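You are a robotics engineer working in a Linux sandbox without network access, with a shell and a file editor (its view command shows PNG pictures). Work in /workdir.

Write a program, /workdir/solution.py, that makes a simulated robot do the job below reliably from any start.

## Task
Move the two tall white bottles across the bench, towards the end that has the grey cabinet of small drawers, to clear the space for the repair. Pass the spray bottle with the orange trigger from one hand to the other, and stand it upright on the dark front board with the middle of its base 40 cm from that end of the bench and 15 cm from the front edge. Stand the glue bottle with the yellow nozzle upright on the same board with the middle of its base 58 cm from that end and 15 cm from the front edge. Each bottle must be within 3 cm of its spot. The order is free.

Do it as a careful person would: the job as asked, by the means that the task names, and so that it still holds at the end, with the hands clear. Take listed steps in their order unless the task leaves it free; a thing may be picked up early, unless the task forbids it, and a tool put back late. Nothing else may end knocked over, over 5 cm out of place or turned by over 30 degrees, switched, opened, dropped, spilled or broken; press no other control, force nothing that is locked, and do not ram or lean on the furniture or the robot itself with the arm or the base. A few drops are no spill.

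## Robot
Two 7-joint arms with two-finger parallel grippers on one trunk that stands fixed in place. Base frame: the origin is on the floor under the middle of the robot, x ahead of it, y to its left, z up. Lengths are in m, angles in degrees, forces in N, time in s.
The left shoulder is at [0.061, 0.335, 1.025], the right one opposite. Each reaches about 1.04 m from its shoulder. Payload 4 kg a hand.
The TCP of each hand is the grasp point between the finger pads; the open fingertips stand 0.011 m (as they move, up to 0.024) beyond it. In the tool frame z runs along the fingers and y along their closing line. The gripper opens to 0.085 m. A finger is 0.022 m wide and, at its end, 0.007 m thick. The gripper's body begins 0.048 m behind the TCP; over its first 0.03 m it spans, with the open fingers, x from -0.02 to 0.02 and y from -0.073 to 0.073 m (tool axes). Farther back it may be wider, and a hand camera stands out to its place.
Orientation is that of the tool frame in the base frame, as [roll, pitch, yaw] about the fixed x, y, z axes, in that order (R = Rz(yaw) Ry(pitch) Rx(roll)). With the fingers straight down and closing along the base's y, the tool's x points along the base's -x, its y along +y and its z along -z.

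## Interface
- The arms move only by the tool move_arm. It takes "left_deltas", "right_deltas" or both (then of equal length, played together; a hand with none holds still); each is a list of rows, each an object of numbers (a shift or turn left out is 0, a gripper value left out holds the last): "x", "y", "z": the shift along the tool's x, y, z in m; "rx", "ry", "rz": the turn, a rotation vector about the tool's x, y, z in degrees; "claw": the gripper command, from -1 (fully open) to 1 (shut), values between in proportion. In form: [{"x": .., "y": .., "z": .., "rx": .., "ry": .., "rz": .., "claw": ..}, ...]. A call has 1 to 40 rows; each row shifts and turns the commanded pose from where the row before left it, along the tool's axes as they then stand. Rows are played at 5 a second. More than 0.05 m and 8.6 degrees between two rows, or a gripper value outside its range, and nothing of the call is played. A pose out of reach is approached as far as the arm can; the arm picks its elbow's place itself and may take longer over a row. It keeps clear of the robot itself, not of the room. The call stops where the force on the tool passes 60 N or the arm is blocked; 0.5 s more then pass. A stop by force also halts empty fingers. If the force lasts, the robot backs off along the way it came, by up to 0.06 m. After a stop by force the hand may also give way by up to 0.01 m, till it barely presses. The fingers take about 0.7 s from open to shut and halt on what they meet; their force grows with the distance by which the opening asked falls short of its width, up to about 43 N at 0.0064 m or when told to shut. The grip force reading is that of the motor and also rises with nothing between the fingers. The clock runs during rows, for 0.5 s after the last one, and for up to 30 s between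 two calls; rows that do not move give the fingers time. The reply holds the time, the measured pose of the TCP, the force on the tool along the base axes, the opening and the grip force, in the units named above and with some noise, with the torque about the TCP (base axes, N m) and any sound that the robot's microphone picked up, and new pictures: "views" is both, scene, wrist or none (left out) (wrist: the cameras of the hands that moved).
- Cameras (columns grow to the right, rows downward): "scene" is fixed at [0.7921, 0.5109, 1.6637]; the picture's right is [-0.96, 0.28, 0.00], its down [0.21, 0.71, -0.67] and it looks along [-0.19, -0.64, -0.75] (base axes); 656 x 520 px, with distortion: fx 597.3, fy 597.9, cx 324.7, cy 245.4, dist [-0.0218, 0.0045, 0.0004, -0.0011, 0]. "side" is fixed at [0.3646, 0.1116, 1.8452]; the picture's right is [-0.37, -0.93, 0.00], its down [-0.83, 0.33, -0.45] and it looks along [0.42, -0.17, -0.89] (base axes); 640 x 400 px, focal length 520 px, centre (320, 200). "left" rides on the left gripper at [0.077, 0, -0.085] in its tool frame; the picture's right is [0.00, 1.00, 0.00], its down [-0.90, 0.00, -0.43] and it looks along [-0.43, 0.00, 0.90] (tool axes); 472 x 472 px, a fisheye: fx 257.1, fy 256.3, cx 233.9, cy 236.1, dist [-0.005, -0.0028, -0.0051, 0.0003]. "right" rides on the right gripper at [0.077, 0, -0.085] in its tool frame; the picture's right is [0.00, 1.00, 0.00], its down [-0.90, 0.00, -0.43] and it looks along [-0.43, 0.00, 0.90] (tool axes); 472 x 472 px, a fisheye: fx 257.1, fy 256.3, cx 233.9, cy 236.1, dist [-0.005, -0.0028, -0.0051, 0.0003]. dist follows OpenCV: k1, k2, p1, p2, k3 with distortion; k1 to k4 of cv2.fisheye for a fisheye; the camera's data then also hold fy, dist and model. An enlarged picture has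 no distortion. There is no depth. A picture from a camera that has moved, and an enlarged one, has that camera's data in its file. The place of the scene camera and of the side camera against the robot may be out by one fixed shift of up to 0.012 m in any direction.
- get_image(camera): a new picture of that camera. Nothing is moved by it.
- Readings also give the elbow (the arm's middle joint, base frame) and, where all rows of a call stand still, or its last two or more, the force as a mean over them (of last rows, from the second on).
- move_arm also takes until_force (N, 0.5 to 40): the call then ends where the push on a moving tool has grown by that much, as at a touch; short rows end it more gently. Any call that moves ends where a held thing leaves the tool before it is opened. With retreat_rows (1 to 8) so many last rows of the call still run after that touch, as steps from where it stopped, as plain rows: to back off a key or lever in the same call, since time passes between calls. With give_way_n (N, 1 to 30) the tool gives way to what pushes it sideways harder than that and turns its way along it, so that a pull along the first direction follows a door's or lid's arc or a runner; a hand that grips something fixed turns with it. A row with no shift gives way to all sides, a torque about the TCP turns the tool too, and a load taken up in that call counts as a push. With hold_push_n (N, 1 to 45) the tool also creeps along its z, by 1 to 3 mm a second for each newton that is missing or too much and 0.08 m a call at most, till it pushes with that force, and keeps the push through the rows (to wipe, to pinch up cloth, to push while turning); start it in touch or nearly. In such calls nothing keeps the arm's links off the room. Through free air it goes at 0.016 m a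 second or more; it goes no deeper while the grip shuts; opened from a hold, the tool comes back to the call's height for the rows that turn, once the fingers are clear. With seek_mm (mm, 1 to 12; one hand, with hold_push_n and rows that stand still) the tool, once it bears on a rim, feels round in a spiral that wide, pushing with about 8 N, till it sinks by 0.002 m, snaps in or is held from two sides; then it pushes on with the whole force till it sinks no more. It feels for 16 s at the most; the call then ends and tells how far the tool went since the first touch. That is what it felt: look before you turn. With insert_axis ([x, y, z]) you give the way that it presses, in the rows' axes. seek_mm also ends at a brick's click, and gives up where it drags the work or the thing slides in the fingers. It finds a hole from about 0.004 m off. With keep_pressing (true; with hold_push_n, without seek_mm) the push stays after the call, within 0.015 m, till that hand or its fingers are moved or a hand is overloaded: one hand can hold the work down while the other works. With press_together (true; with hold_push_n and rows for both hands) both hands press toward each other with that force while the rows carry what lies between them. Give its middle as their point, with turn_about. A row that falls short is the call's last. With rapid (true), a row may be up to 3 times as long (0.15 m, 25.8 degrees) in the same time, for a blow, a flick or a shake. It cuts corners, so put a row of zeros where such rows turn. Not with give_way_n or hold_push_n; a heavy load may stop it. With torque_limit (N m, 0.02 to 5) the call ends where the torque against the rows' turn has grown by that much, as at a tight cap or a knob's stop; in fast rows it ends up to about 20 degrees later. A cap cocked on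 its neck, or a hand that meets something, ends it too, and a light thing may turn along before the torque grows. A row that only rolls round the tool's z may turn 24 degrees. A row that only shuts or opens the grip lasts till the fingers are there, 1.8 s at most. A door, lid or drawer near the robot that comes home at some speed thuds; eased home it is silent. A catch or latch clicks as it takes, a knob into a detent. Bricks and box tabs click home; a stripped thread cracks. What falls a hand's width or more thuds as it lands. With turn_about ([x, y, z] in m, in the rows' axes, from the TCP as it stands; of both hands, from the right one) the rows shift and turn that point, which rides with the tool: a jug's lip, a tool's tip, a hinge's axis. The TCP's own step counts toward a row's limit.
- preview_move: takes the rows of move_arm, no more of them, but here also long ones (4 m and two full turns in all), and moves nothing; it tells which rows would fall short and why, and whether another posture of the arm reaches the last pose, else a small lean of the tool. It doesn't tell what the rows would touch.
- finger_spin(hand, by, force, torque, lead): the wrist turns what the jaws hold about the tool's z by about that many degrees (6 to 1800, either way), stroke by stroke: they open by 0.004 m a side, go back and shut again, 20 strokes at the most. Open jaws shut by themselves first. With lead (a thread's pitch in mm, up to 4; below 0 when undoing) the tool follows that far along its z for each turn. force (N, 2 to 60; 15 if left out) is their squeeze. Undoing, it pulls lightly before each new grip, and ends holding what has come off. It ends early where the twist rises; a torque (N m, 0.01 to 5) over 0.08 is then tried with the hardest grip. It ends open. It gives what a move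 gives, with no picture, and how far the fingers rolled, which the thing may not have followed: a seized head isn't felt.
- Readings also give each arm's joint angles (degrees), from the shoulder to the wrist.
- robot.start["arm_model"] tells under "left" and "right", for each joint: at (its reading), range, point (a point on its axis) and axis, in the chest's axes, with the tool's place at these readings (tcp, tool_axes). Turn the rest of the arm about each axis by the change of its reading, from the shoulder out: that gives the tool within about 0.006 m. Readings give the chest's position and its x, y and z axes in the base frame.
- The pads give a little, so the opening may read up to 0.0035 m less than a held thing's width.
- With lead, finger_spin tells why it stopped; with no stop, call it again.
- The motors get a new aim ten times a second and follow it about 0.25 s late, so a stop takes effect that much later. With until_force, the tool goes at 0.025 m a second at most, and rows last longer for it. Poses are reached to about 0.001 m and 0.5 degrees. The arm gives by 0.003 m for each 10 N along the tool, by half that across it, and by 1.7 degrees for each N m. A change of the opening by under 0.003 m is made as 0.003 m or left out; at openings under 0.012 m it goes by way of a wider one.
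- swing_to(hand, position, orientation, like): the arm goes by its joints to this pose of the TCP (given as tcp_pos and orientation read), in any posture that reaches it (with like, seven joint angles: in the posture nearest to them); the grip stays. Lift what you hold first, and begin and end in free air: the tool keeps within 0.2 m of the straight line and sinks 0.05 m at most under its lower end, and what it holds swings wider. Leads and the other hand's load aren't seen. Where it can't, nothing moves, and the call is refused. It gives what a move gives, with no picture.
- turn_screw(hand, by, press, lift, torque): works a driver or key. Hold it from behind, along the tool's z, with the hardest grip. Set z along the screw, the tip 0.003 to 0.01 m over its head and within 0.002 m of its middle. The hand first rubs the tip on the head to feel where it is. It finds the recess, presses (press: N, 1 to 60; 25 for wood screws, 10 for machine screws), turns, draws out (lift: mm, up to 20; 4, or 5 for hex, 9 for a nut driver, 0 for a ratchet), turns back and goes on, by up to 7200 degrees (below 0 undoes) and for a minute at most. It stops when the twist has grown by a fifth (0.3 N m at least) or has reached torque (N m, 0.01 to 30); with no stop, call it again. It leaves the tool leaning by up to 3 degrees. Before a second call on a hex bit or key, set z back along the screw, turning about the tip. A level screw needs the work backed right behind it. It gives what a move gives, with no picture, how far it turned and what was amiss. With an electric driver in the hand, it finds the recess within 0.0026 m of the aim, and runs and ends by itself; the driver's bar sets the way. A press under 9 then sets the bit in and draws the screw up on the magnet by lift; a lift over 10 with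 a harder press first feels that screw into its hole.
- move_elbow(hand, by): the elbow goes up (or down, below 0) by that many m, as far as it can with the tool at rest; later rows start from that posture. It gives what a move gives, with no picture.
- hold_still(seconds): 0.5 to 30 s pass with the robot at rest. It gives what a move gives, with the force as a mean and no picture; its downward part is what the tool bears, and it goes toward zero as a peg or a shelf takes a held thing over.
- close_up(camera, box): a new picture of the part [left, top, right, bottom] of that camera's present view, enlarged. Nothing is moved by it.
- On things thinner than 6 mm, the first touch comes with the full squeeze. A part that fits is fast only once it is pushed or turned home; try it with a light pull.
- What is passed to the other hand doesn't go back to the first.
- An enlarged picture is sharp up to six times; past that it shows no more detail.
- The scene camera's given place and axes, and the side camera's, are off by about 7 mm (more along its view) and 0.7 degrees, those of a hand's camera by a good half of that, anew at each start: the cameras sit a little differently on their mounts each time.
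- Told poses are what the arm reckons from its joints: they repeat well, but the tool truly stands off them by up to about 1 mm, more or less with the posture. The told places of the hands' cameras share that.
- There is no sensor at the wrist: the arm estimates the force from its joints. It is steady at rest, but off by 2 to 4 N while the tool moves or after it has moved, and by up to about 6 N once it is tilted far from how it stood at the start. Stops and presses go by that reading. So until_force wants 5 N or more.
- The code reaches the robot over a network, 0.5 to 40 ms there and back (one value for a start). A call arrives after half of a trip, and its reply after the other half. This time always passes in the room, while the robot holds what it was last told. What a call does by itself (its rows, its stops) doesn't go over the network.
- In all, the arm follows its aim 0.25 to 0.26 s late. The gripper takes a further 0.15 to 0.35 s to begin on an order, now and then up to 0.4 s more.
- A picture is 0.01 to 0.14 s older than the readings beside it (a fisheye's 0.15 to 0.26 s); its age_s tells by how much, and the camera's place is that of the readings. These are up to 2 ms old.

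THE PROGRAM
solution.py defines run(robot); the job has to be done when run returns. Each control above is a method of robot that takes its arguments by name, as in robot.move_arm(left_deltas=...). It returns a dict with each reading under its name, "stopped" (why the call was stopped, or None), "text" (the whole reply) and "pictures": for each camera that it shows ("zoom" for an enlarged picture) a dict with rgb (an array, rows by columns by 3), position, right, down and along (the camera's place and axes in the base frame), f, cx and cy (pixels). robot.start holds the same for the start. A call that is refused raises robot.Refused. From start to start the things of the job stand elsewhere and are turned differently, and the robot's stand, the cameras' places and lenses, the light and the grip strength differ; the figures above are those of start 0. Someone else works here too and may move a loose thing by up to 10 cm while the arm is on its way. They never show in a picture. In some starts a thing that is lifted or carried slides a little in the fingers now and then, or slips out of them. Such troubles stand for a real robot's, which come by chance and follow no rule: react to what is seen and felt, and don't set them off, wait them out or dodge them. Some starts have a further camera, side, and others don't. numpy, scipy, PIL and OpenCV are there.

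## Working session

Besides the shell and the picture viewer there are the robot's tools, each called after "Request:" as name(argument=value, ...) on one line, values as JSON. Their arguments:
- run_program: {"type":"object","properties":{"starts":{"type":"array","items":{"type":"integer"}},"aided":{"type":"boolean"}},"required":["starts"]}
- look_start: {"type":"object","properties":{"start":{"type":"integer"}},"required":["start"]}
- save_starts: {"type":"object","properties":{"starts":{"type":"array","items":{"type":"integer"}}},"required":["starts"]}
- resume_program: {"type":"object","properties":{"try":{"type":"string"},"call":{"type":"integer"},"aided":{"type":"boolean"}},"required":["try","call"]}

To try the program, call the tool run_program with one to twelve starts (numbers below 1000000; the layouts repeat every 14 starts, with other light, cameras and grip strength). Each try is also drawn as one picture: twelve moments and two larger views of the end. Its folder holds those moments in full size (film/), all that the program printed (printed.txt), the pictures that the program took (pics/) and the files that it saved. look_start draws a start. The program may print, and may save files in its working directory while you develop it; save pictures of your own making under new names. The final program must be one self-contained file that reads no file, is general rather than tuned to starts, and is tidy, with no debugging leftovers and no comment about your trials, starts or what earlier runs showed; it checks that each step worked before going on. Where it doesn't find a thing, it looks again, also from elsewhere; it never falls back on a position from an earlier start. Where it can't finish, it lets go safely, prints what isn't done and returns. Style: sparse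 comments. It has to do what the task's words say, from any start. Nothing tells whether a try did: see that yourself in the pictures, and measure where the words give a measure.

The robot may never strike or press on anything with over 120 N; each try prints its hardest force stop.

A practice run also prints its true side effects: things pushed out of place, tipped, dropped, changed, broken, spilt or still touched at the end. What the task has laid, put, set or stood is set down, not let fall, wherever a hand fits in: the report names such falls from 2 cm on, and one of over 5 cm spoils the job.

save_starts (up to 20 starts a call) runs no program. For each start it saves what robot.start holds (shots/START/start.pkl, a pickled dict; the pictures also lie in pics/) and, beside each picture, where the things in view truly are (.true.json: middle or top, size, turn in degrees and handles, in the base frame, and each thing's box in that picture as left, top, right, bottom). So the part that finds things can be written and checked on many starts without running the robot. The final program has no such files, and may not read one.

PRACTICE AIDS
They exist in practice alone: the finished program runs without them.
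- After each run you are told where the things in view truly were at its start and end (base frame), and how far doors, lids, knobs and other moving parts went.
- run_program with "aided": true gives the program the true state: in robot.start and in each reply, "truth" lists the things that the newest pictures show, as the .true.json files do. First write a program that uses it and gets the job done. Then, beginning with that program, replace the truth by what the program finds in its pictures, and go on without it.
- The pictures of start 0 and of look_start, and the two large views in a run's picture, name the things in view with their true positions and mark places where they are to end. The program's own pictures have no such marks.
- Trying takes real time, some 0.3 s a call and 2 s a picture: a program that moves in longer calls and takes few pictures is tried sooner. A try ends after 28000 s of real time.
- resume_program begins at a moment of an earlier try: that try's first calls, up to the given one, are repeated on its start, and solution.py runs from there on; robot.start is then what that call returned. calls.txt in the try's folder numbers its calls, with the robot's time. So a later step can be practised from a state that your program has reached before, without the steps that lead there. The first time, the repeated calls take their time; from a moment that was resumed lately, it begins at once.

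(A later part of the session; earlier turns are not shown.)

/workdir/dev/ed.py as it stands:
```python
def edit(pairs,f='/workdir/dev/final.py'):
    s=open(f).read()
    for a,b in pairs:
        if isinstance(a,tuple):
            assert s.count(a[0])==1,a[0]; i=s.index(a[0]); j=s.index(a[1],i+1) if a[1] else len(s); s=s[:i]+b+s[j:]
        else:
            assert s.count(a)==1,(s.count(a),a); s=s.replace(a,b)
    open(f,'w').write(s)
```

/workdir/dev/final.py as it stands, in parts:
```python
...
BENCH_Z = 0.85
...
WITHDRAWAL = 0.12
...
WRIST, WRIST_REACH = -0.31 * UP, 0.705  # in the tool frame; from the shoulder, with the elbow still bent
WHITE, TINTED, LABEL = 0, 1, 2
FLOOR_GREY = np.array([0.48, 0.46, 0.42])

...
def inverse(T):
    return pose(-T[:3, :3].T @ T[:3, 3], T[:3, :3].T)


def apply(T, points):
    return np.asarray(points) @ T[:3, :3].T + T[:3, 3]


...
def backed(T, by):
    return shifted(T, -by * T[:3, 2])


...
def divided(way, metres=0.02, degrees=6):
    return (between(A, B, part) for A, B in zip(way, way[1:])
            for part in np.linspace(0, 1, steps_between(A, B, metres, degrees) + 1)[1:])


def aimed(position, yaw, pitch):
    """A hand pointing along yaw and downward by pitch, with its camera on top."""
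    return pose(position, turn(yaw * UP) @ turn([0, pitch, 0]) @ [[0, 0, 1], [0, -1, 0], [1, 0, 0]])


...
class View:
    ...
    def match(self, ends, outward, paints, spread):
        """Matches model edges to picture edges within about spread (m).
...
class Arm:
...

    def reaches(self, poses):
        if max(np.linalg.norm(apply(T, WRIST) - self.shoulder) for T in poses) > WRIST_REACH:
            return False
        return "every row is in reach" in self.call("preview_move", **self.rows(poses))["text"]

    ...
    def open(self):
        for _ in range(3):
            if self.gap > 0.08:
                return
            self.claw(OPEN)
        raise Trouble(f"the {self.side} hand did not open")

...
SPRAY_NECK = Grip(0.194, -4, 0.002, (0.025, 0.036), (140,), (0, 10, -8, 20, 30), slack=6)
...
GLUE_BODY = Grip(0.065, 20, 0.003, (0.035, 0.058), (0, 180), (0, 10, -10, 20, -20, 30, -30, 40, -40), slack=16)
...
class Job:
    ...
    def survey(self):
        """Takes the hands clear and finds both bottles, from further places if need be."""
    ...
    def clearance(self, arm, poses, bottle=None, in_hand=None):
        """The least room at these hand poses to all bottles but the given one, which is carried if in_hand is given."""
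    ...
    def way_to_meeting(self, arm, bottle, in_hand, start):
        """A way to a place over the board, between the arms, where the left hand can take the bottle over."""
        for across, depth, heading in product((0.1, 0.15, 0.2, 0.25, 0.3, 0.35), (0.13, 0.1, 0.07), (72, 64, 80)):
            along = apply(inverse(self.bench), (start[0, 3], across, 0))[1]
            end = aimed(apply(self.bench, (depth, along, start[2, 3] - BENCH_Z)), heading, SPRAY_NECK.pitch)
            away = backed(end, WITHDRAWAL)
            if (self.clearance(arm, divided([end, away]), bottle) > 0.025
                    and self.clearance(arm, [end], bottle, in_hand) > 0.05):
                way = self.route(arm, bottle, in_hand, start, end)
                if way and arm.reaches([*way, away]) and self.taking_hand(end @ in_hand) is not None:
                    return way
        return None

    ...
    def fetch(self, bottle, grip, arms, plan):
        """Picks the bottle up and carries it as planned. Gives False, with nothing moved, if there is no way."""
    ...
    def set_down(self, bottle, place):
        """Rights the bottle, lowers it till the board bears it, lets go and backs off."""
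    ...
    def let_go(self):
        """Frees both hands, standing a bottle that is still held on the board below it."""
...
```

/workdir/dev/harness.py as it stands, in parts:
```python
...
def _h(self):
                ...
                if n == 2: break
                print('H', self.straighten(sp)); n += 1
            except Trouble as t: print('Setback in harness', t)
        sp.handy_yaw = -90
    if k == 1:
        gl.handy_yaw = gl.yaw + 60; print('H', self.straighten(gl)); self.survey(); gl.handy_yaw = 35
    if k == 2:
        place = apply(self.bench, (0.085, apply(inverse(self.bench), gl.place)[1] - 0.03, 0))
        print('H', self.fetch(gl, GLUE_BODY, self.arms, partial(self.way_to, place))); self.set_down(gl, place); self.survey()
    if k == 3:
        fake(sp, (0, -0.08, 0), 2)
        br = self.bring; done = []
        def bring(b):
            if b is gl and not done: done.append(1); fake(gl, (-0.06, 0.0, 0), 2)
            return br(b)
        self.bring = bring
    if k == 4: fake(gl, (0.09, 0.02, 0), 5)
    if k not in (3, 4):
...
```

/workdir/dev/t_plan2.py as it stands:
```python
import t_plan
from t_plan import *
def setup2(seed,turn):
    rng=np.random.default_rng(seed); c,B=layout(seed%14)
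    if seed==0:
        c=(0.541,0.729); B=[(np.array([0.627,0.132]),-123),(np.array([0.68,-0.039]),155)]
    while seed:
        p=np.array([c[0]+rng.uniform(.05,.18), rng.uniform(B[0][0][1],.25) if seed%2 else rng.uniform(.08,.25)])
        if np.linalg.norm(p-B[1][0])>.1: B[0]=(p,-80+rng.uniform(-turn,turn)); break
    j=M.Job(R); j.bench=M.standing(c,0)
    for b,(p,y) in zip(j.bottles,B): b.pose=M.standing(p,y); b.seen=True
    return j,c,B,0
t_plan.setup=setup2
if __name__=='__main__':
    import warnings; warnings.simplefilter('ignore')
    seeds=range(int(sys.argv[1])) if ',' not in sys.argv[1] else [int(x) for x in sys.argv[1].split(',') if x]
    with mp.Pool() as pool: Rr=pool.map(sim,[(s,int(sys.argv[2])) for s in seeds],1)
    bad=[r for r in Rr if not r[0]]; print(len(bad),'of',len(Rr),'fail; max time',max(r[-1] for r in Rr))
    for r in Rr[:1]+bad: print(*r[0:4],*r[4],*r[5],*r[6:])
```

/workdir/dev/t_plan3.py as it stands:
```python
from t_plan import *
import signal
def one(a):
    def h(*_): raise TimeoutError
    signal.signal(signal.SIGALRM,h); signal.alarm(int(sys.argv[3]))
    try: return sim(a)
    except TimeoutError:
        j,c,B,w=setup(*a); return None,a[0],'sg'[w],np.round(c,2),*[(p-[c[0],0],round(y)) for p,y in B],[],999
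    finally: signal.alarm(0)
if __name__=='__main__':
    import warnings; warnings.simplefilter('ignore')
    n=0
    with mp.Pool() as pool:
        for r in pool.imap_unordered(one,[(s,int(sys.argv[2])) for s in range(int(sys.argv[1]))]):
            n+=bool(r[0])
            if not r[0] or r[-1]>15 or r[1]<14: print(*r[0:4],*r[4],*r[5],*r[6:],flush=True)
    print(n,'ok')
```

```bash
cd /workdir/runs && grep -v OBS 031_start216/log.txt | tail -22 | cut -c1-190; echo ----; grep -v OBS 031_start219/log.txt | grep -B12 -A6 Setback | cut -c1-190; echo ---; grep -B5 -A12 "left the tool" 031_start214/log.txt | grep -v " glue " | cut -c1-190 | head -24
```

```text
>> fetch glue bottle   
>> close_on right glue bottle  
32.4 R move_ [ 0.621 -0.234  0.966] 53 20 F [2.5, -3.6, 0.8] gap 0.0851 0.1 [-51  51 -48 112 -81  32 150] 
34.5 R move_ [ 0.663 -0.18   0.94 ] 53 20 F [3.2, -2.5, 1.0] gap 0.0851 0.0 [-42  57 -49 107 -91  25 159] 
36.5 R move_ [ 0.707 -0.125  0.915] 53 20 F [2.7, -3.1, -0.5] gap 0.0851 0.1 [ -32   63  -49  100 -100   22  166] 
38.5 R move_ [ 0.707 -0.126  0.915] 53 20 F [0.9, -3.7, 0.1] gap 0.0403 25.1 [ -32   62  -49  100 -101   22  166] 
39.8 R move_ [ 0.707 -0.126  0.94 ] 53 20 F [3.2, -3.4, -4.0] gap 0.0403 24.7 [-33  60 -51 100 -97  20 161] 
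>> carry glue bottle 
42.4 R move_ [ 0.663 -0.139  0.94 ] 44 20 F [5.7, -0.9, -2.8] gap 0.0403 25.2 [ -20   45  -26  116 -128   42  175] 
44.9 R move_ [ 0.621 -0.152  0.941] 35 20 F [5.4, -2.5, -3.4] gap 0.0403 24.7 [  -1   38   -3  130 -145   59  175] 
H True
>> set_down glue bottle 
47.0 R move_ [ 0.62  -0.154  0.924] 35 20 F [3.0, -3.6, -2.6] gap 0.0403 24.8 [   7   41    7  131 -143   66  171] 
49.4 R move_ [ 0.62  -0.153  0.915] 35 20 F [3.1, -4.4, 5.2] gap 0.0403 25.2 [  18   45   23  131 -142   74  163] 
52.3 R move_ [ 0.621 -0.153  0.915] 35 20 F [4.8, -3.8, -0.4] gap 0.0851 0.0 [  18   45   23  131 -142   74  163] 
54.6 R move_ [ 0.536 -0.212  0.949] 35 20 F [4.1, -0.9, -1.3] gap 0.0851 0.1 [  -4   35   11  145 -132   74  176] 
55.7 R hold_ [ 0.536 -0.213  0.949] 35 20 F [4.3, -1.0, -1.2] gap 0.0851 0.1 [  -3   35   11  145 -131   74  176] 
56.9 R hold_ [ 0.536 -0.213  0.949] 35 20 F [4.3, -1.1, -1.2] gap 0.0851 0.1 [  -3   35   11  145 -131   74  176] 
58.0 R hold_ [ 0.536 -0.213  0.949] 35 20 F [4.3, -1.0, -1.2] gap 0.0851 0.1 [  -3   35   11  145 -131   74  176] 
Stopping: the right hand did not arrive: it fell short.
Not done: the spray bottle is not seen standing on its spot and has not been passed from hand to hand.
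Not done: the glue bottle is not seen standing on its spot.
----
248.8 R move_ [ 0.66  -0.035  1.068] 46 -4 F [3.1, -1.2, -7.6] gap 0.03 43.4 [   8   42   -3  117 -143   75  169] 
251.6 R move_ [0.648 0.016 1.068] 50 -4 F [2.9, -1.1, -8.0] gap 0.03 42.6 [  15   42   -1  115 -144   74  167] 
254.9 R move_ [0.648 0.067 1.069] 50 -4 F [1.3, -1.6, -9.2] gap 0.03 43.0 [  26   43    5  112 -151   73  165] 
257.5 R move_ [0.648 0.12  1.068] 50 -4 F [2.0, -1.2, -7.9] gap 0.03 42.5 [  34   45    8  108 -157   70  164] 
260.1 R move_ [0.648 0.171 1.068] 50 -4 F [2.2, -2.2, -7.7] gap 0.03 42.5 [  41   47   11  102 -163   65  163] 
262.6 R move_ [0.648 0.224 1.069] 50 -4 F [1.5, -2.3, -7.8] gap 0.03 42.4 [  48   49   15   95 -168   60  162] 
265.4 R move_ [0.649 0.275 1.068] 50 -4 F [2.0, -2.1, -7.3] gap 0.03 42.9 [  55   53   20   88 -172   55  159] 
267.6 R move_ [0.655 0.288 1.068] 65 -4 F [1.5, -1.5, -8.0] gap 0.03 42.6 [  45   56   17   79 -148   60  144] 
269.9 R move_ [0.661 0.301 1.059] 80 -4 F [2.7, -1.6, -8.6] gap 0.03 42.9 [  38   64   17   61 -129   67  128] 
271.0 R hold_ [0.661 0.301 1.044] 80 -3 F [2.5, -1.2, -5.8] gap 0.03 42.2 [  38   65   17   61 -129   67  128] 
272.1 R hold_ [0.661 0.301 1.044] 80 -3 F [2.4, -1.3, -6.0] gap 0.03 43.1 [  38   65   17   61 -129   67  128] 
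273.3 R hold_ [0.661 0.301 1.044] 80 -3 F [2.4, -1.4, -6.0] gap 0.03 43.1 [  38   65   17   61 -129   67  128] 
Setback: the right hand did not arrive: it fell short.
>> let_go
>> set_down spray bottle 
275.7 R move_ [0.662 0.301 1.044] 80 -3 F [2.4, -1.2, -5.2] gap 0.03 42.7 [  38   65   16   61 -128   66  127] stopped in row 3 (right hand): the arm was blocked; the commanded pose is now t
276.8 R move_ [0.662 0.3   1.044] 80 -3 F [1.8, -2.3, 1.1] gap 0.03 43.1 [  38   65   16   61 -128   67  128] 
280.0 R move_ [0.662 0.3   1.043] 80 -3 F [2.5, -0.6, 0.2] gap 0.0528 0.2 [  38   65   16   61 -128   67  128] 
281.5 R move_ [0.661 0.298 1.021] 80 -3 F [2.2, -2.6, 0.7] gap 0.0528 0.0 [  37   66   16   62 -129   68  130] 
---
185.3 R move_ [ 0.657 -0.251  1.028] 71 0 F [1.1, -1.8, -0.4] gap 0.0848 0.1 [-28  55  -8  86 -82  88 140] 
      OBS96 spra seen - [0.82] [ 0.659 -0.248  0.85 ] yaw -29 tilt 0.0 ERR [ 1. -2. -1.] -3 ttilt 0 foot 0.85 0.6s
187.9 R move_ [ 0.658 -0.251  1.028] 71 0 F [0.6, -3.2, 0.6] gap 0.039 43.7 [-28  55  -8  86 -82  88 140] 
189.2 R move_ [ 0.658 -0.251  1.051] 71 0 F [1.1, -2.4, -8.5] gap 0.0291 44.8 [-28  52  -9  86 -82  88 137] stopped in row 4 (right hand): the held thing left the tool; the commanded pose is
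Setback: the right hand did not arrive: stopped in row 4 (right hand): the held thing left the tool; the commanded pose is now the measured one.
>> let_go
      OBS98 spra seen right [0.78] [ 0.661 -0.245  0.854] yaw -28 tilt 0.6 rel [-0.02  -0.001  0.005] ERR [ 1. -2. -2.] -1 ttilt 1 foot 0.855 0.9s
>> set_down spray bottle 
191.1 R move_ [ 0.658 -0.251  1.051] 71 0 F [1.0, -2.3, -8.6] gap 0.0291 44.6 [-28  52  -9  86 -82  88 137] 
193.1 R move_ [ 0.658 -0.251  1.046] 71 0 F [-0.3, -1.2, -2.6] gap 0.0291 45.3 [-28  53  -9  85 -82  88 138] stopped in row 6 (right hand): the force on the tool changed by as much as was as
      OBS100 spra seen right [0.76] [ 0.662 -0.246  0.849] yaw -28 tilt 0.7 rel [-0.019 -0.     0.005] ERR [ 1. -2. -1.] -1 ttilt 1 foot 0.85 0.9s
195.1 R move_ [ 0.658 -0.25   1.047] 71 0 F [3.0, -0.5, 1.4] gap 0.0538 0.0 [-28  53  -9  86 -82  88 138] 
196.8 R move_ [ 0.658 -0.251  1.026] 71 0 F [0.1, -0.8, 3.4] gap 0.0538 0.1 [-28  55  -9  86 -82  88 140] 
198.1 R move_ [ 0.658 -0.251  1.026] 71 0 F [0.1, -0.8, 3.4] gap 0.0851 0.1 [-28  55  -9  86 -82  88 140] 
200.4 R move_ [ 0.62  -0.365  1.026] 71 0 F [1.5, -0.7, -2.1] gap 0.0851 0.0 [-39  57  -6  80 -74  98 138] 
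```

```bash
cd /workdir/runs && grep -n "^26[0-9]\.\|^27[0-9]\.\|t=26[5-9]\|t=27[0-6]" 031_start219/calls.txt | head; sed -n 228,246p 031_start219/calls.txt | cut -c1-200; awk '/^265.4/,/^275.7/' 031_start219/log.txt | cut -c1-200; grep " L move" 031_start219/log.txt | awk '$1<270' | tail -2 | cut -c1-200; awk '/^281.5/,0' 031_start219/log.txt | grep -v OBS | cut -c1-150 | head -30
```

```text
228 248.8 s get_image
229 248.9 s get_image
230 251.6 s move_arm
231 251.6 s get_image
232 251.6 s get_image
233 254.9 s move_arm
234 254.9 s get_image
235 255.0 s get_image
236 257.5 s move_arm
237 257.5 s get_image
238 257.5 s get_image
239 260.1 s move_arm
240 260.1 s get_image
241 260.1 s get_image
242 262.6 s move_arm
243 262.7 s get_image
244 262.7 s get_image
245 265.4 s move_arm
246 265.4 s get_image
265.4 R move_ [0.649 0.275 1.068] 50 -4 F [2.0, -2.1, -7.3] gap 0.03 42.9 [  55   53   20   88 -172   55  159] 
      OBS122 spra seen right [0.84] [0.653 0.279 0.874] yaw -110 tilt 0.4 rel [-0.     0.     0.004] ERR [-1. -2. -0.] -0 ttilt 0 foot 0.874 0.8s
      OBS122 glue seen - [0.0] [0.74  0.149 0.85 ] yaw 64 tilt 0.0 ERR [-1. -0.  0.] -3 ttilt 0 foot 0.85 0.8s
267.6 R move_ [0.655 0.288 1.068] 65 -4 F [1.5, -1.5, -8.0] gap 0.03 42.6 [  45   56   17   79 -148   60  144] 
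      OBS124 spra seen right [0.83] [0.656 0.292 0.873] yaw -95 tilt 0.5 rel [-0.001  0.001  0.003] ERR [-0. -3. -1.] 0 ttilt 0 foot 0.874 0.8s
      OBS124 glue seen - [0.0] [0.74  0.149 0.85 ] yaw 64 tilt 0.0 ERR [-1. -0.  0.] -3 ttilt 0 foot 0.85 0.8s
269.9 R move_ [0.661 0.301 1.059] 80 -4 F [2.7, -1.6, -8.6] gap 0.03 42.9 [  38   64   17   61 -129   67  128] 
271.0 R hold_ [0.661 0.301 1.044] 80 -3 F [2.5, -1.2, -5.8] gap 0.03 42.2 [  38   65   17   61 -129   67  128] 
272.1 R hold_ [0.661 0.301 1.044] 80 -3 F [2.4, -1.3, -6.0] gap 0.03 43.1 [  38   65   17   61 -129   67  128] 
273.3 R hold_ [0.661 0.301 1.044] 80 -3 F [2.4, -1.4, -6.0] gap 0.03 43.1 [  38   65   17   61 -129   67  128] 
Setback: the right hand did not arrive: it fell short.
>> let_go
      OBS126 spra seen right [0.83] [0.66  0.302 0.85 ] yaw -80 tilt 1.0 rel [-0.     0.001  0.003] ERR [ 1. -3. -1.] -0 ttilt 1 foot 0.85 0.8s
      OBS126 glue seen - [0.0] [0.74  0.149 0.85 ] yaw 64 tilt 0.0 ERR [-1. -0.  0.] -3 ttilt 0 foot 0.85 0.8s
>> set_down spray bottle 
275.7 R move_ [0.662 0.301 1.044] 80 -3 F [2.4, -1.2, -5.2] gap 0.03 42.7 [  38   65   16   61 -128   66  127] stopped in row 3 (right hand): the arm was blocked; the commanded pose is now the measure
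1.2 L move_ [0.347 0.146 1.22 ] -90 90 F [0.9, -0.2, 0.1] gap 0.0852 0.1 [ 32   5   0  69   0 106 148] 
23.3 L move_ [0.561 0.42  1.171] -45 22 F [0.7, 0.7, -3.1] gap 0.0852 0.1 [-48  19  -5  97 -69  79 114] 
281.5 R move_ [0.661 0.298 1.021] 80 -3 F [2.2, -2.6, 0.7] gap 0.0528 0.0 [  37   66   16   62 -129   68  130] 
282.9 R move_ [0.661 0.298 1.021] 80 -3 F [2.1, -2.7, 0.5] gap 0.0848 0.0 [  38   66   16   62 -129   68  130] 
284.0 R move_ [0.661 0.298 1.018] 80 -3 F [1.1, -1.4, 1.4] gap 0.0848 0.0 [  38   67   16   62 -130   68  130] 
286.3 R move_ [0.64  0.18  1.012] 80 -3 F [2.8, -1.0, 0.5] gap 0.0848 0.1 [  31   60   17   81 -126   82  138] 
>> survey
293.0 R move_ [ 0.561 -0.46   1.2  ] 38 22 F [2.5, -1.9, 1.8] gap 0.0848 0.0 [-10  21  52  96 -82  96 112] 
>> fetch spray bottle   
>> close_on right spray bottle  
299.7 R move_ [0.605 0.161 1.034] 69 -4 F [0.8, -1.8, 0.4] gap 0.0848 0.1 [  36   52   18  101 -139   82  151] 
302.0 R move_ [0.631 0.231 1.039] 69 -4 F [1.4, -0.6, 1.4] gap 0.0848 0.0 [  40   56   16   88 -142   72  147] 
304.1 R move_ [0.659 0.3   1.044] 69 -4 F [3.8, -1.5, 0.9] gap 0.0848 0.1 [  42   60   15   73 -143   61  142] 
306.4 R move_ [0.659 0.3   1.045] 69 -4 F [3.6, -1.5, 0.4] gap 0.0296 42.3 [  43   60   15   73 -143   61  142] 
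307.7 R move_ [0.66  0.3   1.054] 69 -3 F [2.5, -2.8, -8.8] gap 0.0296 42.5 [  43   59   15   73 -141   60  140] 
308.8 R hold_ [0.659 0.3   1.068] 69 -4 F [2.4, -3.7, -7.7] gap 0.0296 42.9 [  43   58   15   73 -141   60  140] 
>> carry spray bottle 
311.7 R move_ [0.66  0.301 1.067] 72 -4 F [3.3, -2.3, -7.5] gap 0.0296 42.6 [  41   59   15   70 -137   61  137] 
>> pass_over
>> close_on left spray bottle  
314.9 L move_ [0.628 0.451 1.022] -77 0 F [-1.6, 1.6, -2.2] gap 0.0852 0.0 [-46  68 -14  55 -65 107 123] 
320.5 L move_ [0.645 0.379 1.024] -77 0 F [0.1, 1.5, -1.4] gap 0.0852 0.0 [-41  64 -15  64 -66  99 127] 
328.1 L move_ [0.66  0.307 1.024] -78 0 F [-1.2, 0.0, -3.1] gap 0.0852 0.0 [-35  62 -16  70 -69  93 130] 
333.4 L move_ [0.66  0.307 1.023] -78 0 F [-2.7, -0.5, -3.0] gap 0.0445 42.4 [-35  62 -16  70 -69  93 130] 
335.7 R move_ [0.66 0.3  1.07] 72 -4 F [3.8, -1.5, -1.2] gap 0.0852 0.0 [  42   59   17   70 -138   62  136] 
340.1 R move_ [0.66  0.3   1.065] 72 -4 F [2.0, -2.4, 0.1] gap 0.0852 0.1 [  42   60   16   70 -139   62  137] 
342.2 R move_ [0.623 0.185 1.057] 72 -4 F [2.1, -2.7, -0.7] gap 0.0852 0.0 [  36   52   18   92 -135   78  145] 
>> carry spray bottle 
344.8 L move_ [0.701 0.319 1.022] -66 0 F [-0.3, 1.0, -4.7] gap 0.0445 42.5 [-36  60 -16  75 -77  83 133] 
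347.1 L move_ [0.739 0.331 1.022] -55 0 F [-0.4, 0.9, -4.9] gap 0.0445 42.2 [-37  58 -18  81 -86  73 139] 
>> set_down spray bottle 
349.1 L move_ [0.742 0.33  1.009] -55 0 F [0.0, 1.2, -5.3] gap 0.0445 42.3 [-36  60 -18  80 -86  73 140] 
```

View /workdir/runs/031_start219/film.png

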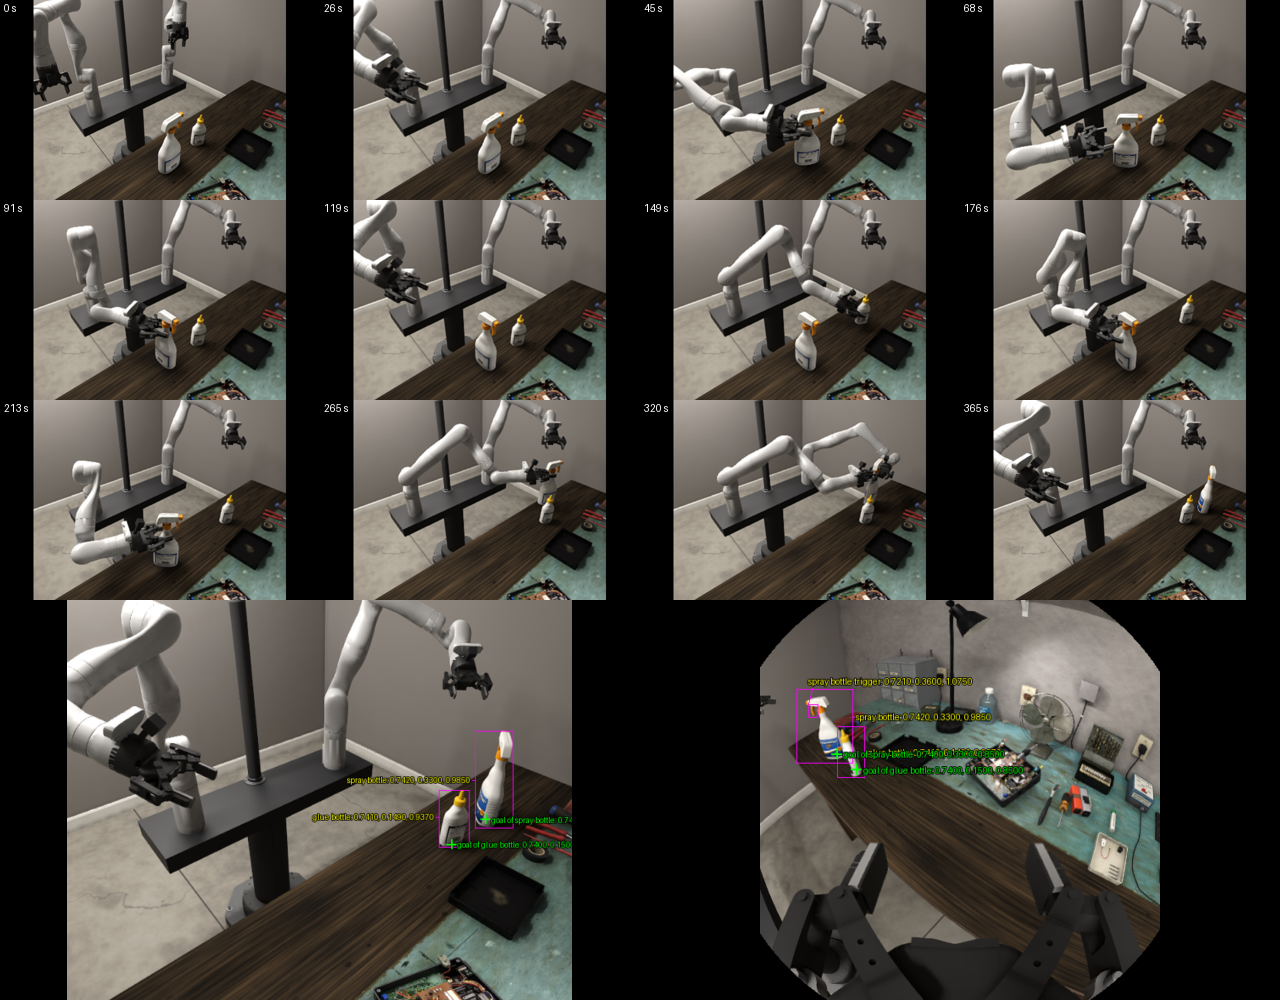

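```bash
cd /workdir/runs && cat > /tmp/sag.py <<'EOF'
import re,glob,numpy as np
rows=[]
for f in sorted(glob.glob('/workdir/runs/0[23]*/log.txt')):
    L=open(f).read().splitlines(); state=None; z0=None
    for i,l in enumerate(L):
        if l.startswith('>>'):
            state=l if 'carry spray' in l else None; z0=None; continue
        m=re.match(r'([\d.]+) ([RL]) (move_|hold_) \[(.*?)\] (-?\d+) (-?\d+) F \[(.*?)\] gap \S+ \S+ \[(.*?)\]',l)
        if m and state:
            p=np.array(m[4].split(),float); h=np.radians(int(m[5])); s=np.array([.061,-.335 if m[2]=='R' else .335])
            if z0 is None: z0=p[2]
            w=p[:2]-.31*np.array([np.cos(h),np.sin(h)])
            rows.append((np.linalg.norm(p[:2]-s),np.linalg.norm(w-s),(p[2]-z0)*1000,m[2],m[3],f.split('/')[3],m[1],m[8]))
print(len(rows))
print('longest reach'); [print(f'{r[0]:.3f} {r[1]:.3f} {r[2]:.0f}',*r[3:]) for r in sorted(rows,key=lambda r:-r[0]-r[1])[:26]]
print('sags'); [print(f'{r[0]:.3f} {r[1]:.3f} {r[2]:.0f}',*r[3:]) for r in sorted(rows,key=lambda r:r[2])[:10]]
EOF
python /tmp/sag.py
```

```text
885
longest reach
0.880 0.665 -21 R hold_ 022_start225 317.2  40  86 -79  51  -6 -85  84
0.880 0.665 -21 R hold_ 022_start225 318.3  40  86 -79  51  -6 -85  84
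0.880 0.665 -21 R hold_ 022_start225 319.4  40  86 -79  51  -6 -85  84
0.879 0.665 -21 R move_ 022_start225 316.1  40  86 -79  51  -6 -85  84
0.874 0.638 -10 R move_ 031_start219 269.9   38   64   17   61 -129   67  128
0.874 0.638 -25 R hold_ 031_start219 271.0   38   65   17   61 -129   67  128
0.874 0.638 -25 R hold_ 031_start219 272.1   38   65   17   61 -129   67  128
0.874 0.638 -25 R hold_ 031_start219 273.3   38   65   17   61 -129   67  128
0.876 0.611 -2 R move_ 021_start208 204.4   26   60  -15   68 -125   48  150
0.874 0.608 0 R move_ 021_start219 902.0   6  91 -94  68  12  -3  81
0.874 0.608 0 R move_ 031_start219 311.7   41   59   15   70 -137   61  137
0.873 0.607 1 R move_ 022_start219 445.3   41   59   14   70 -137   61  137
0.873 0.607 -2 R move_ 022_start219 547.2   47   61   28   70 -144   66  131
0.843 0.620 1 R move_ 022_start225 313.5  32  84 -81  66  -5 -91  84
0.833 0.630 1 R move_ 025_start100 62.5  -7  72 -51  61 -72  40 130
0.833 0.630 -1 R move_ 025_start108 103.8  -8  73 -53  62 -71  39 131
0.832 0.630 1 R move_ 026_start108 70.2  -8  72 -53  62 -72  39 132
0.832 0.630 0 R move_ 026_start114 61.8  -7  72 -51  61 -73  41 131
0.832 0.629 1 R move_ 024_start210 71.9   3  64 -23  62 -96  57 133
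0.831 0.629 0 R move_ 028_start206 123.5    9   62   -7   63 -107   64  131
0.831 0.629 1 R move_ 028_start210 105.0   13   61    2   63 -113   69  130
0.831 0.628 0 R move_ 026_start112 69.6   4  64 -21  63 -99  57 134
0.831 0.628 0 R move_ 028_start212 98.0    7   62  -12   63 -104   62  133
0.873 0.580 0 R move_ 022_start219 545.4   53   58   29   78 -156   60  139
0.839 0.600 -1 R move_ 023_start210 891.0  17  59 -12  71  64 -57 -37
0.861 0.576 -1 R move_ 031_start219 267.6   45   56   17   79 -148   60  144
sags
0.874 0.638 -25 R hold_ 031_start219 271.0   38   65   17   61 -129   67  128
0.874 0.638 -25 R hold_ 031_start219 272.1   38   65   17   61 -129   67  128
0.874 0.638 -25 R hold_ 031_start219 273.3   38   65   17   61 -129   67  128
0.879 0.665 -21 R move_ 022_start225 316.1  40  86 -79  51  -6 -85  84
0.880 0.665 -21 R hold_ 022_start225 317.2  40  86 -79  51  -6 -85  84
0.880 0.665 -21 R hold_ 022_start225 318.3  40  86 -79  51  -6 -85  84
0.880 0.665 -21 R hold_ 022_start225 319.4  40  86 -79  51  -6 -85  84
0.874 0.638 -10 R move_ 031_start219 269.9   38   64   17   61 -129   67  128
0.675 0.368 -3 R move_ 022_start219 46.3   -1   40    1  122 -168   71  175
0.616 0.343 -2 R move_ 020_start202 145.0  -23   38    4  126 -139   80  168
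```

```bash
cd /workdir/dev && python - <<'EOF'
from ed import edit
edit([
("""        for across, depth, heading in product((0.1, 0.15, 0.2, 0.25, 0.3, 0.35), (0.13, 0.1, 0.07), (72, 64, 80)):
            along = apply(inverse(self.bench), (start[0, 3], across, 0))[1]
            end = aimed(apply(self.bench, (depth, along, start[2, 3] - BENCH_Z)), heading, SPRAY_NECK.pitch)
            away = backed(end, WITHDRAWAL)
            if (self.clearance(arm, divided([end, away]), bottle) > 0.025
""","""        middle, height = apply(inverse(self.bench), (start[0, 3], 0, start[2, 3]))[1:]
        ends = [aimed(apply(self.bench, (depth, middle + across, height)), heading, SPRAY_NECK.pitch)
                for across, depth, heading in product(np.linspace(0.1, 0.35, 6), (0.13, 0.1, 0.07), (72, 64, 80))]
        for end in sorted(ends, key=lambda end: arm.lever(end) > EASY_LEVER):
            away = backed(end, WITHDRAWAL)
            if (arm.lever(end) < LONGEST_LEVER and self.clearance(arm, divided([end, away]), bottle) > 0.025
"""),
("""    def reaches(self, poses):
""","""    def lever(self, hand):
        return np.linalg.norm(apply(hand, WRIST / 2) - self.shoulder)

    def reaches(self, poses):
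"""),
("""WHITE, TINTED, LABEL = 0, 1, 2
""","""EASY_LEVER, LONGEST_LEVER = 0.71, 0.741  # from shoulder to mid-hand; farther out, the spray bottle drags the arm down
WHITE, TINTED, LABEL = 0, 1, 2
"""),
])
EOF
(timeout 560 python t_plan3.py 112 25 150 | cut -c1-170)
```

```text
True 1 s [0.64 0.73] [ 0.19 -0.22] -90 [ 0.17 -0.07] 50 ['r0.19', 'l0.17', 'r0.07'] 1
True 0 s [0.64 0.63] [ 0.19 -0.32] -90 [ 0.15 -0.18] 43 ['r0.19', 'l0.17', 'r0.07'] 1
True 2 s [0.64 0.68] [ 0.21 -0.27] -90 [ 0.24 -0.16] 121 ['r0.19', 'l0.17', 'l0.07'] 1
True 3 s [0.59 0.68] [ 0.14 -0.2 ] -90 [ 0.17 -0.09] 148 ['r0.19', 'l0.17', 'l0.07'] 1
True 4 s [0.59 0.68] [ 0.14 -0.34] -90 [ 0.11 -0.1 ] -137 ['r0.19', 'l0.17', 'r0.07'] 1
True 5 s [0.59 0.68] [ 0.13 -0.36] -90 [ 0.13 -0.12] -122 ['r0.19', 'l0.17', 'r0.07'] 1
True 6 s [0.54 0.68] [ 0.17 -0.4 ] -90 [ 0.17 -0.12] 50 ['r0.19', 'l0.17', 'r0.07'] 1
True 7 s [0.59 0.63] [ 0.2  -0.45] -90 [ 0.18 -0.17] -86 ['r0.19', 'l0.17', 'l0.06'] 1
True 8 s [0.59 0.68] [ 0.22 -0.4 ] -90 [ 0.19 -0.13] 88 ['r0.19', 'l0.17', 'r0.07'] 1
True 9 s [0.59 0.73] [ 0.17 -0.29] -90 [ 0.16 -0.1 ] -113 ['r0.19', 'l0.17', 'r0.07'] 1
True 10 s [0.64 0.63] [ 0.21 -0.42] -90 [ 0.22 -0.21] -71 ['r0.19', 'l0.17', 'l0.07'] 1
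True 11 s [0.54 0.68] [ 0.18 -0.25] -90 [ 0.15 -0.11] 5 ['r0.19', 'l0.17', 'r0.07'] 1
True 12 s [0.59 0.73] [ 0.14 -0.25] -90 [ 0.15 -0.12] -105 ['r0.19', 'l0.17', 'r0.07'] 1
True 13 s [0.54 0.73] [ 0.17 -0.31] -90 [ 0.14 -0.04] -26 ['r0.19', 'l0.17', 'l0.07'] 1
True 18 g [0.59 0.68] [ 0.14 -0.34] -90 [ 0.09 -0.06] -114 ['r0.07', 'r0.19', 'l0.17'] 20
True 26 g [0.59 0.73] [ 0.14 -0.25] -90 [ 0.09 -0.13] -127 ['r0.07', 'r0.19', 'l0.17'] 25
True 48 g [0.54 0.68] [ 0.17 -0.4 ] -90 [ 0.1  -0.09] 51 ['r0.07', 'r0.19', 'l0.17'] 49
True 81 g [0.54 0.68] [ 0.18 -0.25] -90 [ 0.1 -0.1] 26 ['r0.19', 'l0.17', 'r0.06'] 16
True 103 g [0.59 0.68] [ 0.13 -0.36] -90 [ 0.1  -0.08] -138 ['r0.07', 'r0.19', 'l0.17'] 26
True 109 g [0.54 0.68] [ 0.18 -0.25] -90 [ 0.08 -0.17] 18 ['r0.07', 'r0.19', 'l0.17'] 38
112 ok
```

```bash
cd /workdir/dev && timeout 560 python t_plan2.py 160 60 | cut -c1-200
```

```text
0 of 160 fail; max time 6
True 0 s [0.54 0.73] [0.09 0.13] -123 [ 0.14 -0.04] 155 ['r0.18', 'r0.19', 'l0.17', 'l0.06'] 2
```

```bash
cd /workdir/dev && python - <<'EOF'
from ed import edit
edit([("""        print('H', self.fetch(gl, GLUE_BODY, self.arms, partial(self.way_to, place))); self.set_down(gl, place); self.survey()
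""","""        try: print('H', self.fetch(gl, GLUE_BODY, self.arms, partial(self.way_to, place))); self.set_down(gl, place)
        except Trouble as t: print('Setback in harness', t)
        self.let_go(); self.survey()
""")],'/workdir/dev/harness.py')
EOF
cat final.py wrap.py harness.py > ../solution.py && python -m py_compile ../solution.py && echo ok
```

```text
ok
```

Request:
run_program(starts=[216,210,222], aided=true)

```text
start 216: the program ran to its end; ended at 229 s after 216 calls; force stops 0; side effects: none; picture: runs/032_start216/film.png
truly, at the start (base frame, m): spray bottle middle [0.712, -0.397, 0.985], turned -90.0 degrees; bench front board top [0.68, -0.34, 0.85], turned -90.0 degrees; glue bottle middle [0.708, -0.124, 0.937], turned 50.0 degrees
truly, at the end (base frame, m): spray bottle middle [0.689, 0.284, 0.985], turned -56.0 degrees; bench front board top [0.68, -0.34, 0.85], turned -90.0 degrees; glue bottle middle [0.687, 0.1, 0.937], turned 31.0 degrees; spray bottle trigger middle [0.669, 0.314, 1.075], turned to -0.0 degrees (shut 0.0, open 20.0); pliers middle [0.882, 0.352, 0.858], turned 10.0 degrees
truly, parts that move: spray bottle trigger turns from 0 (shut) to 20 (open) degrees: -0 at the start, -0 to -0 on the way, -0 at the end; left stick yoke turns from -28 (shut) to 28 (open) degrees: 0.4 at the start, 0.4 to 0.4 on the way, 0.4 at the end; right stick yoke turns from -28 (shut) to 28 (open) degrees: 0.4 at the start, 0.4 to 0.4 on the way, 0.4 at the end; left control stick turns from 0 (shut) to 28 (open) degrees: 0 at the start, 0 to 0 on the way, 0 at the end; right control stick turns from 0 (shut) to 28 (open) degrees: 0 at the start, 0 to 0 on the way, 0 at the end; aerial tip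 slides from 0 (shut) to 145 (open) mm: -0 at the start, -0 to -0 on the way, -0 at the end; red toggle switch turns from -14 (shut) to 14 (open) degrees: 14 at the start, 14 to 14 on the way, 14 at the end; yellow toggle switch turns from -14 (shut) to 14 (open) degrees: 14 at the start, 14 to 14 on the way, 14 at the end

start 210: the program ran to its end; ended at 209 s after 207 calls; force stops 0; side effects: none; picture: runs/032_start210/film.png
truly, at the start (base frame, m): spray bottle middle [0.831, -0.32, 0.985], turned -90.0 degrees; bench front board top [0.78, -0.39, 0.85], turned -90.0 degrees; glue bottle middle [0.792, -0.18, 0.937], turned 43.0 degrees
truly, at the end (base frame, m): spray bottle middle [0.791, 0.233, 0.985], turned -55.0 degrees; bench front board top [0.78, -0.39, 0.85], turned -90.0 degrees; glue bottle middle [0.786, 0.049, 0.937], turned 42.0 degrees; spray bottle trigger middle [0.77, 0.263, 1.075], turned to -0.0 degrees (shut 0.0, open 20.0)
truly, parts that move: spray bottle trigger turns from 0 (shut) to 20 (open) degrees: -0 at the start, -0 to -0 on the way, -0 at the end; right stick yoke turns from -28 (shut) to 28 (open) degrees: 0.4 at the start, 0.4 to 0.4 on the way, 0.4 at the end; right control stick turns from 0 (shut) to 28 (open) degrees: 0 at the start, 0 to 0 on the way, 0 at the end; left stick yoke turns from -28 (shut) to 28 (open) degrees: 0.4 at the start, 0.4 to 0.4 on the way, 0.4 at the end; left control stick turns from 0 (shut) to 28 (open) degrees: 0 at the start, 0 to 0 on the way, 0 at the end; yellow toggle switch turns from -14 (shut) to 14 (open) degrees: 14 at the start, 14 to 14 on the way, 14 at the end; aerial tip slides from 0 (shut) to 145 (open) mm: -0 at the start,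 -0 to -0 on the way, -0 at the end

start 222: the program ran to its end; ended at 203 s after 211 calls; force stops 0; side effects: none; picture: runs/032_start222/film.png
truly, at the start (base frame, m): spray bottle middle [0.731, -0.252, 0.985], turned -90.0 degrees; bench front board top [0.73, -0.29, 0.85], turned -90.0 degrees; glue bottle middle [0.735, -0.116, 0.937], turned -105.0 degrees
truly, at the end (base frame, m): spray bottle middle [0.741, 0.331, 0.985], turned -55.0 degrees; bench front board top [0.73, -0.29, 0.85], turned -90.0 degrees; glue bottle middle [0.74, 0.149, 0.937], turned -56.0 degrees; spray bottle trigger middle [0.72, 0.361, 1.075], turned to -0.0 degrees (shut 0.0, open 20.0)
truly, parts that move: spray bottle trigger turns from 0 (shut) to 20 (open) degrees: -0 at the start, -0 to -0 on the way, -0 at the end; right stick yoke turns from -28 (shut) to 28 (open) degrees: 0.4 at the start, 0.4 to 0.4 on the way, 0.4 at the end; right control stick turns from 0 (shut) to 28 (open) degrees: 0 at the start, 0 to 0 on the way, 0 at the end; left stick yoke turns from -28 (shut) to 28 (open) degrees: 0.4 at the start, 0.4 to 0.4 on the way, 0.4 at the end; left control stick turns from 0 (shut) to 28 (open) degrees: 0 at the start, 0 to 0 on the way, 0 at the end; red toggle switch turns from -14 (shut) to 14 (open) degrees: 14 at the start, 14 to 14 on the way, 14 at the end; aerial tip slides from 0 (shut) to 145 (open) mm: -0 at the start, -0 to -0 on the way, -0 at the end; yellow toggle switch turns from -14 (shut) to 14 (open) degrees: 14 at the start, 14 to 14 on the way, 14 at the end
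```

```bash
cd /workdir/dev && awk 'length>120{print FILENAME": "FNR" too long"}' final.py; python - <<'EOF'
import ast,re,collections
s=open('final.py').read(); t=ast.parse(s)
names=collections.Counter(re.findall(r'[A-Za-z_]\w*',s))
defs=set()
for n in ast.walk(t):
    if isinstance(n,(ast.FunctionDef,ast.ClassDef)): defs.add(n.name)
    if isinstance(n,ast.Name) and isinstance(n.ctx,ast.Store): defs.add(n.id)
    if isinstance(n,ast.Attribute) and isinstance(n.ctx,ast.Store): defs.add(n.attr)
    if isinstance(n,ast.alias): defs.add(n.asname or n.name)
print('used once:',[d for d in defs if names[d]<2])
for f in ast.walk(t):
    if isinstance(f,ast.FunctionDef):
        st={n.id for n in ast.walk(f) if isinstance(n,ast.Name) and isinstance(n.ctx,ast.Store)}|{a.arg for a in f.args.args}
        ld={n.id for n in ast.walk(f) if isinstance(n,ast.Name) and isinstance(n.ctx,ast.Load)}
        if st-ld-{'_','self'}: print(f.name,st-ld-{'_','self'})
print(re.findall(r'truth|pickle|[^.\w ]open\(|np\.load|imread|imwrite',s))
EOF
sed -n '/^    # -* planning/,/^    # -* moving/p' final.py; sed -n '/^    def bring/,$p' final.py
```

```text
used once: ['run']
[]
    # ------------------------------------------------------------ planning

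    def clearance(self, arm, poses, bottle=None, in_hand=None):
        """The least room at these hand poses to all bottles but the given one, which is carried if in_hand is given."""
        room = np.inf
        clouds = [apply(other.pose, other.shape.cloud) for other in self.others(bottle)]
        for T in poses:
            for points in clouds:
                room = min(room, arm.distance(T, points))
                if in_hand is not None:
                    room = min(room, bottle.shape.distance(apply(inverse(T @ in_hand), points)))
            if room < 0.004:
                return 0.0
        return room

    def empty_way(self, arm, target):
        """Poses that take an empty hand to the target, over the bottles if they are in its way; or None."""
        start = arm.pose
        over_start, over_target = (shifted(T, max(0, BENCH_Z + 0.37 - T[2, 3]) * UP) for T in (start, target))
        ways = [[*stops, target] for stops in ([], [over_start], [over_target], [over_start, over_target])]
        enough = min(0.04, self.clearance(arm, [start, target]) - 0.003)
        rooms = [min(enough, self.clearance(arm, divided([start, *way]))) for way in ways]
        for room, way in sorted(zip(rooms, ways), key=lambda option: -option[0]):
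            if room >= min(enough, 0.012) and arm.reaches(way):
                return way
        return None

    def route(self, arm, bottle, in_hand, start, end):
        """Hand poses that carry a bottle low over the free part of the board, round the other one; or None."""
        first, last, *rest = (apply(inverse(self.bench), T[:3, 3])
                              for T in (start @ in_hand, end @ in_hand, *(b.pose for b in self.others(bottle))))
        stretches = [[first[1]]]
        for _, along, _ in rest:
            before, after = along + np.sign(last[1] - first[1]) * np.array([-0.13, 0.13])
            stretches += [[after], [first[1], after], [before, after]]
        early_turn = 1 - 30 / max(30, np.linalg.norm(turn_between(start, end)))
        under_way = pose(start[:3, 3], between(start, end, early_turn)[:3, :3])
        best, best_score = None, -np.inf
        for depth, stretch in [(FREE_DEPTH, []), *product(np.arange(0.18, 0.025, -0.01), stretches)]:
            if first[0] > FREE_DEPTH and (not stretch or abs(stretch[0] - first[1]) > 0.05):
                continue
            corners = [shifted(under_way, self.bench[:3, :2] @ ((depth, along) - first[:2])) for along in stretch]
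            way = [start, *corners, end]
            cost = 0.01 * sum(map(apart, way, way[1:])) + 1e-4 * len(way)
            room = min(0.03, depth - 0.01)
            if room - cost > best_score:
                room = min(room, self.clearance(arm, divided(way), bottle, in_hand))
                if room > 0.012 and room - cost > best_score:
                    best, best_score = way, room - cost
        return best

    def arms_for(self, bottle):
        """Once passed, the spray bottle doesn't go back to the right hand."""
        return [self.left] if bottle is self.spray and not bottle.needs_pass else [self.right, self.left]

    def means(self, bottle):
        """The grip, the arms and the plan with which a standing bottle gets on its way."""
        if bottle.needs_pass:
            return SPRAY_NECK, [self.right], self.way_to_meeting
        return bottle.last_grip, self.arms_for(bottle), partial(self.way_to, apply(self.bench, bottle.spot))

    def grasp(self, bottle, grip, arms, plan):
        """The best arm and hand pose with which the standing bottle can be taken and carried as planned; or None."""
        for least, slant, side, arm in product((0.03, 0.015), grip.slants, grip.sides, arms):
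            hand = grip.hand(bottle.pose, bottle.yaw + side + slant)
            before, lifted = backed(hand, STAND_OFFS[0]), shifted(hand, CARRY_LIFT * UP)
            if (arm.suits(hand) and all(steps_between(lifted, T, 0.012, 5) > 1 for T in arm.dead_ends)
                    and self.clearance(arm, [before, *divided([before, hand])], bottle) > least
                    and arm.reaches([before, hand, shifted(lifted, (0.015, 0, 0))]) and self.empty_way(arm, before)
                    and plan(arm, bottle, inverse(hand) @ bottle.pose, lifted)):
                return arm, hand
        return None

    def would_free(self, stuck, bottle, target):
        """Whether the stuck bottle could get on its way if the given one stood at the target."""
        actual, bottle.pose = bottle.pose, target
        try:
            return self.grasp(stuck, *self.means(stuck)) is not None
        finally:
            bottle.pose = actual

    def way_to(self, place, arm, bottle, in_hand, start, turns=()):
        for least, angle in product((0.03, 0.015), turns or np.subtract(arm.parking, bearing(start[:, 2]))):
            turned = pose(rotation=turn(angle * UP)) @ start
            end = shifted(turned, (place - (turned @ in_hand)[:3, 3]) * [1, 1, 0])
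            away = backed(end, WITHDRAWAL)
            if (self.clearance(arm, [end], bottle, in_hand) > 0.012
                    and self.clearance(arm, [away, *divided([away, end])], bottle) > least):
                way = self.route(arm, bottle, in_hand, start, end)
                if way and arm.reaches([*way, shifted(end, -CARRY_LIFT * UP), away]):
                    return way
        return None

    def way_to_meeting(self, arm, bottle, in_hand, start):
        """A way to a place over the board, between the arms, where the left hand can take the bottle over."""
        middle, height = apply(inverse(self.bench), (start[0, 3], 0, start[2, 3]))[1:]
        ends = [aimed(apply(self.bench, (depth, middle + across, height)), heading, SPRAY_NECK.pitch)
                for across, depth, heading in product(np.linspace(0.1, 0.35, 6), (0.13, 0.1, 0.07), (72, 64, 80))]
        for end in sorted(ends, key=lambda end: arm.lever(end) > EASY_LEVER):
            away = backed(end, WITHDRAWAL)
            if (arm.lever(end) < LONGEST_LEVER and self.clearance(arm, divided([end, away]), bottle) > 0.025
                    and self.clearance(arm, [end], bottle, in_hand) > 0.05):
                way = self.route(arm, bottle, in_hand, start, end)
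                if way and arm.reaches([*way, away]) and self.taking_hand(end @ in_hand) is not None:
                    return way
        return None

    def taking_hand(self, spray_pose, least=0.025, slants=(0,)):
        """The left hand's pose for the pass: square on, or the bottle twists loose as the right hand lets go."""
        for slant in slants:
            hand = SPRAY_SHOULDER.hand(spray_pose, bearing(spray_pose[:, 0]) + slant)
            way = [backed(hand, STAND_OFFS[0]), hand]
            if (self.left.suits(hand, most=95)
                    and self.clearance(self.left, divided(way), self.spray) > least and self.left.reaches(way)):
                return hand
        return None

    # ------------------------------------------------------------ moving
    def bring(self, bottle):
        spot = apply(self.bench, bottle.spot)
        if not self.fetch(bottle, *self.means(bottle)):
            return False
        if bottle.needs_pass:
            self.pass_over()
            self.carry(bottle, partial(self.way_to, spot))
        self.set_down(bottle, spot)
        return True

    def shift(self, bottle, place):
        """Stands the bottle at another place, turned a handier way."""
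        change = bottle.handy_turn
        plan = partial(self.way_to, place, turns=(change, change / 2))
        for arm in self.arms_for(bottle):
            first = (bearing(bottle.place - arm.shoulder) + 90 * arm.inward - change) / 2
            if self.fetch(bottle, replace(bottle.round_grip, sides=(first - bottle.yaw,)), [arm], plan):
                self.set_down(bottle, place)
                return True
        return False

    def free(self, stuck):
        """Shifts whichever bottle keeps this one from being brought."""
        for step, bottle, depth in product((0, 0.1, -0.1, 0.2, -0.2), [stuck, *self.others(stuck)], (0.14, 0.07, 0.18)):
            place = apply(self.bench, (depth, apply(inverse(self.bench), bottle.place)[1] + step, 0))
            if (bottle.seen and all(np.linalg.norm(place - other.place) > 0.1 for other in self.others(bottle))
                    and self.would_free(stuck, bottle, standing(place, bottle.yaw + bottle.handy_turn))
                    and self.shift(bottle, place)):
                return True
        return False

    def straighten(self, bottle):
        """A first step for a bottle that is turned too far for one shift to free it."""
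        along = apply(inverse(self.bench), bottle.place)[1]
        return abs(bottle.handy_turn) > 15 and self.shift(bottle, apply(self.bench, (0.14, along, 0)))

    def advance(self):
        to_do = [bottle for bottle in self.bottles if bottle.seen and not self.is_done(bottle)]
        return any(step(bottle) for step, bottle in product((self.bring, self.free, self.straighten), to_do))

    def work(self):
        self.find_bench()
        for rounds_left in reversed(range(ROUNDS)):
            try:
                self.let_go()
                self.survey()
                if not (rounds_left and self.advance()):
                    return
            except Trouble as trouble:
                print(f"Setback: {trouble}.")


def run(robot):
    job = Job(robot)
    try:
        job.work()
    except Trouble as trouble:
        print(f"Stopping: {trouble}.")
    for bottle in job.bottles:
        if job.is_done(bottle):
            print(f"Done: the {bottle.name} stands on its spot.")
        else:
            unpassed = " and has not been passed from hand to hand" if bottle.needs_pass else ""
            print(f"Not done: the {bottle.name} is not seen standing on its spot{unpassed}.")
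```

```bash
cd /workdir && cp dev/final.py dev/final_v7.py && cp dev/final.py solution.py && python -m py_compile solution.py && md5sum solution.py dev/final.py && wc -l solution.py
```

```text
2df635b64024de29386cb0fa5485c008  solution.py
2df635b64024de29386cb0fa5485c008  dev/final.py
1010 solution.py
```

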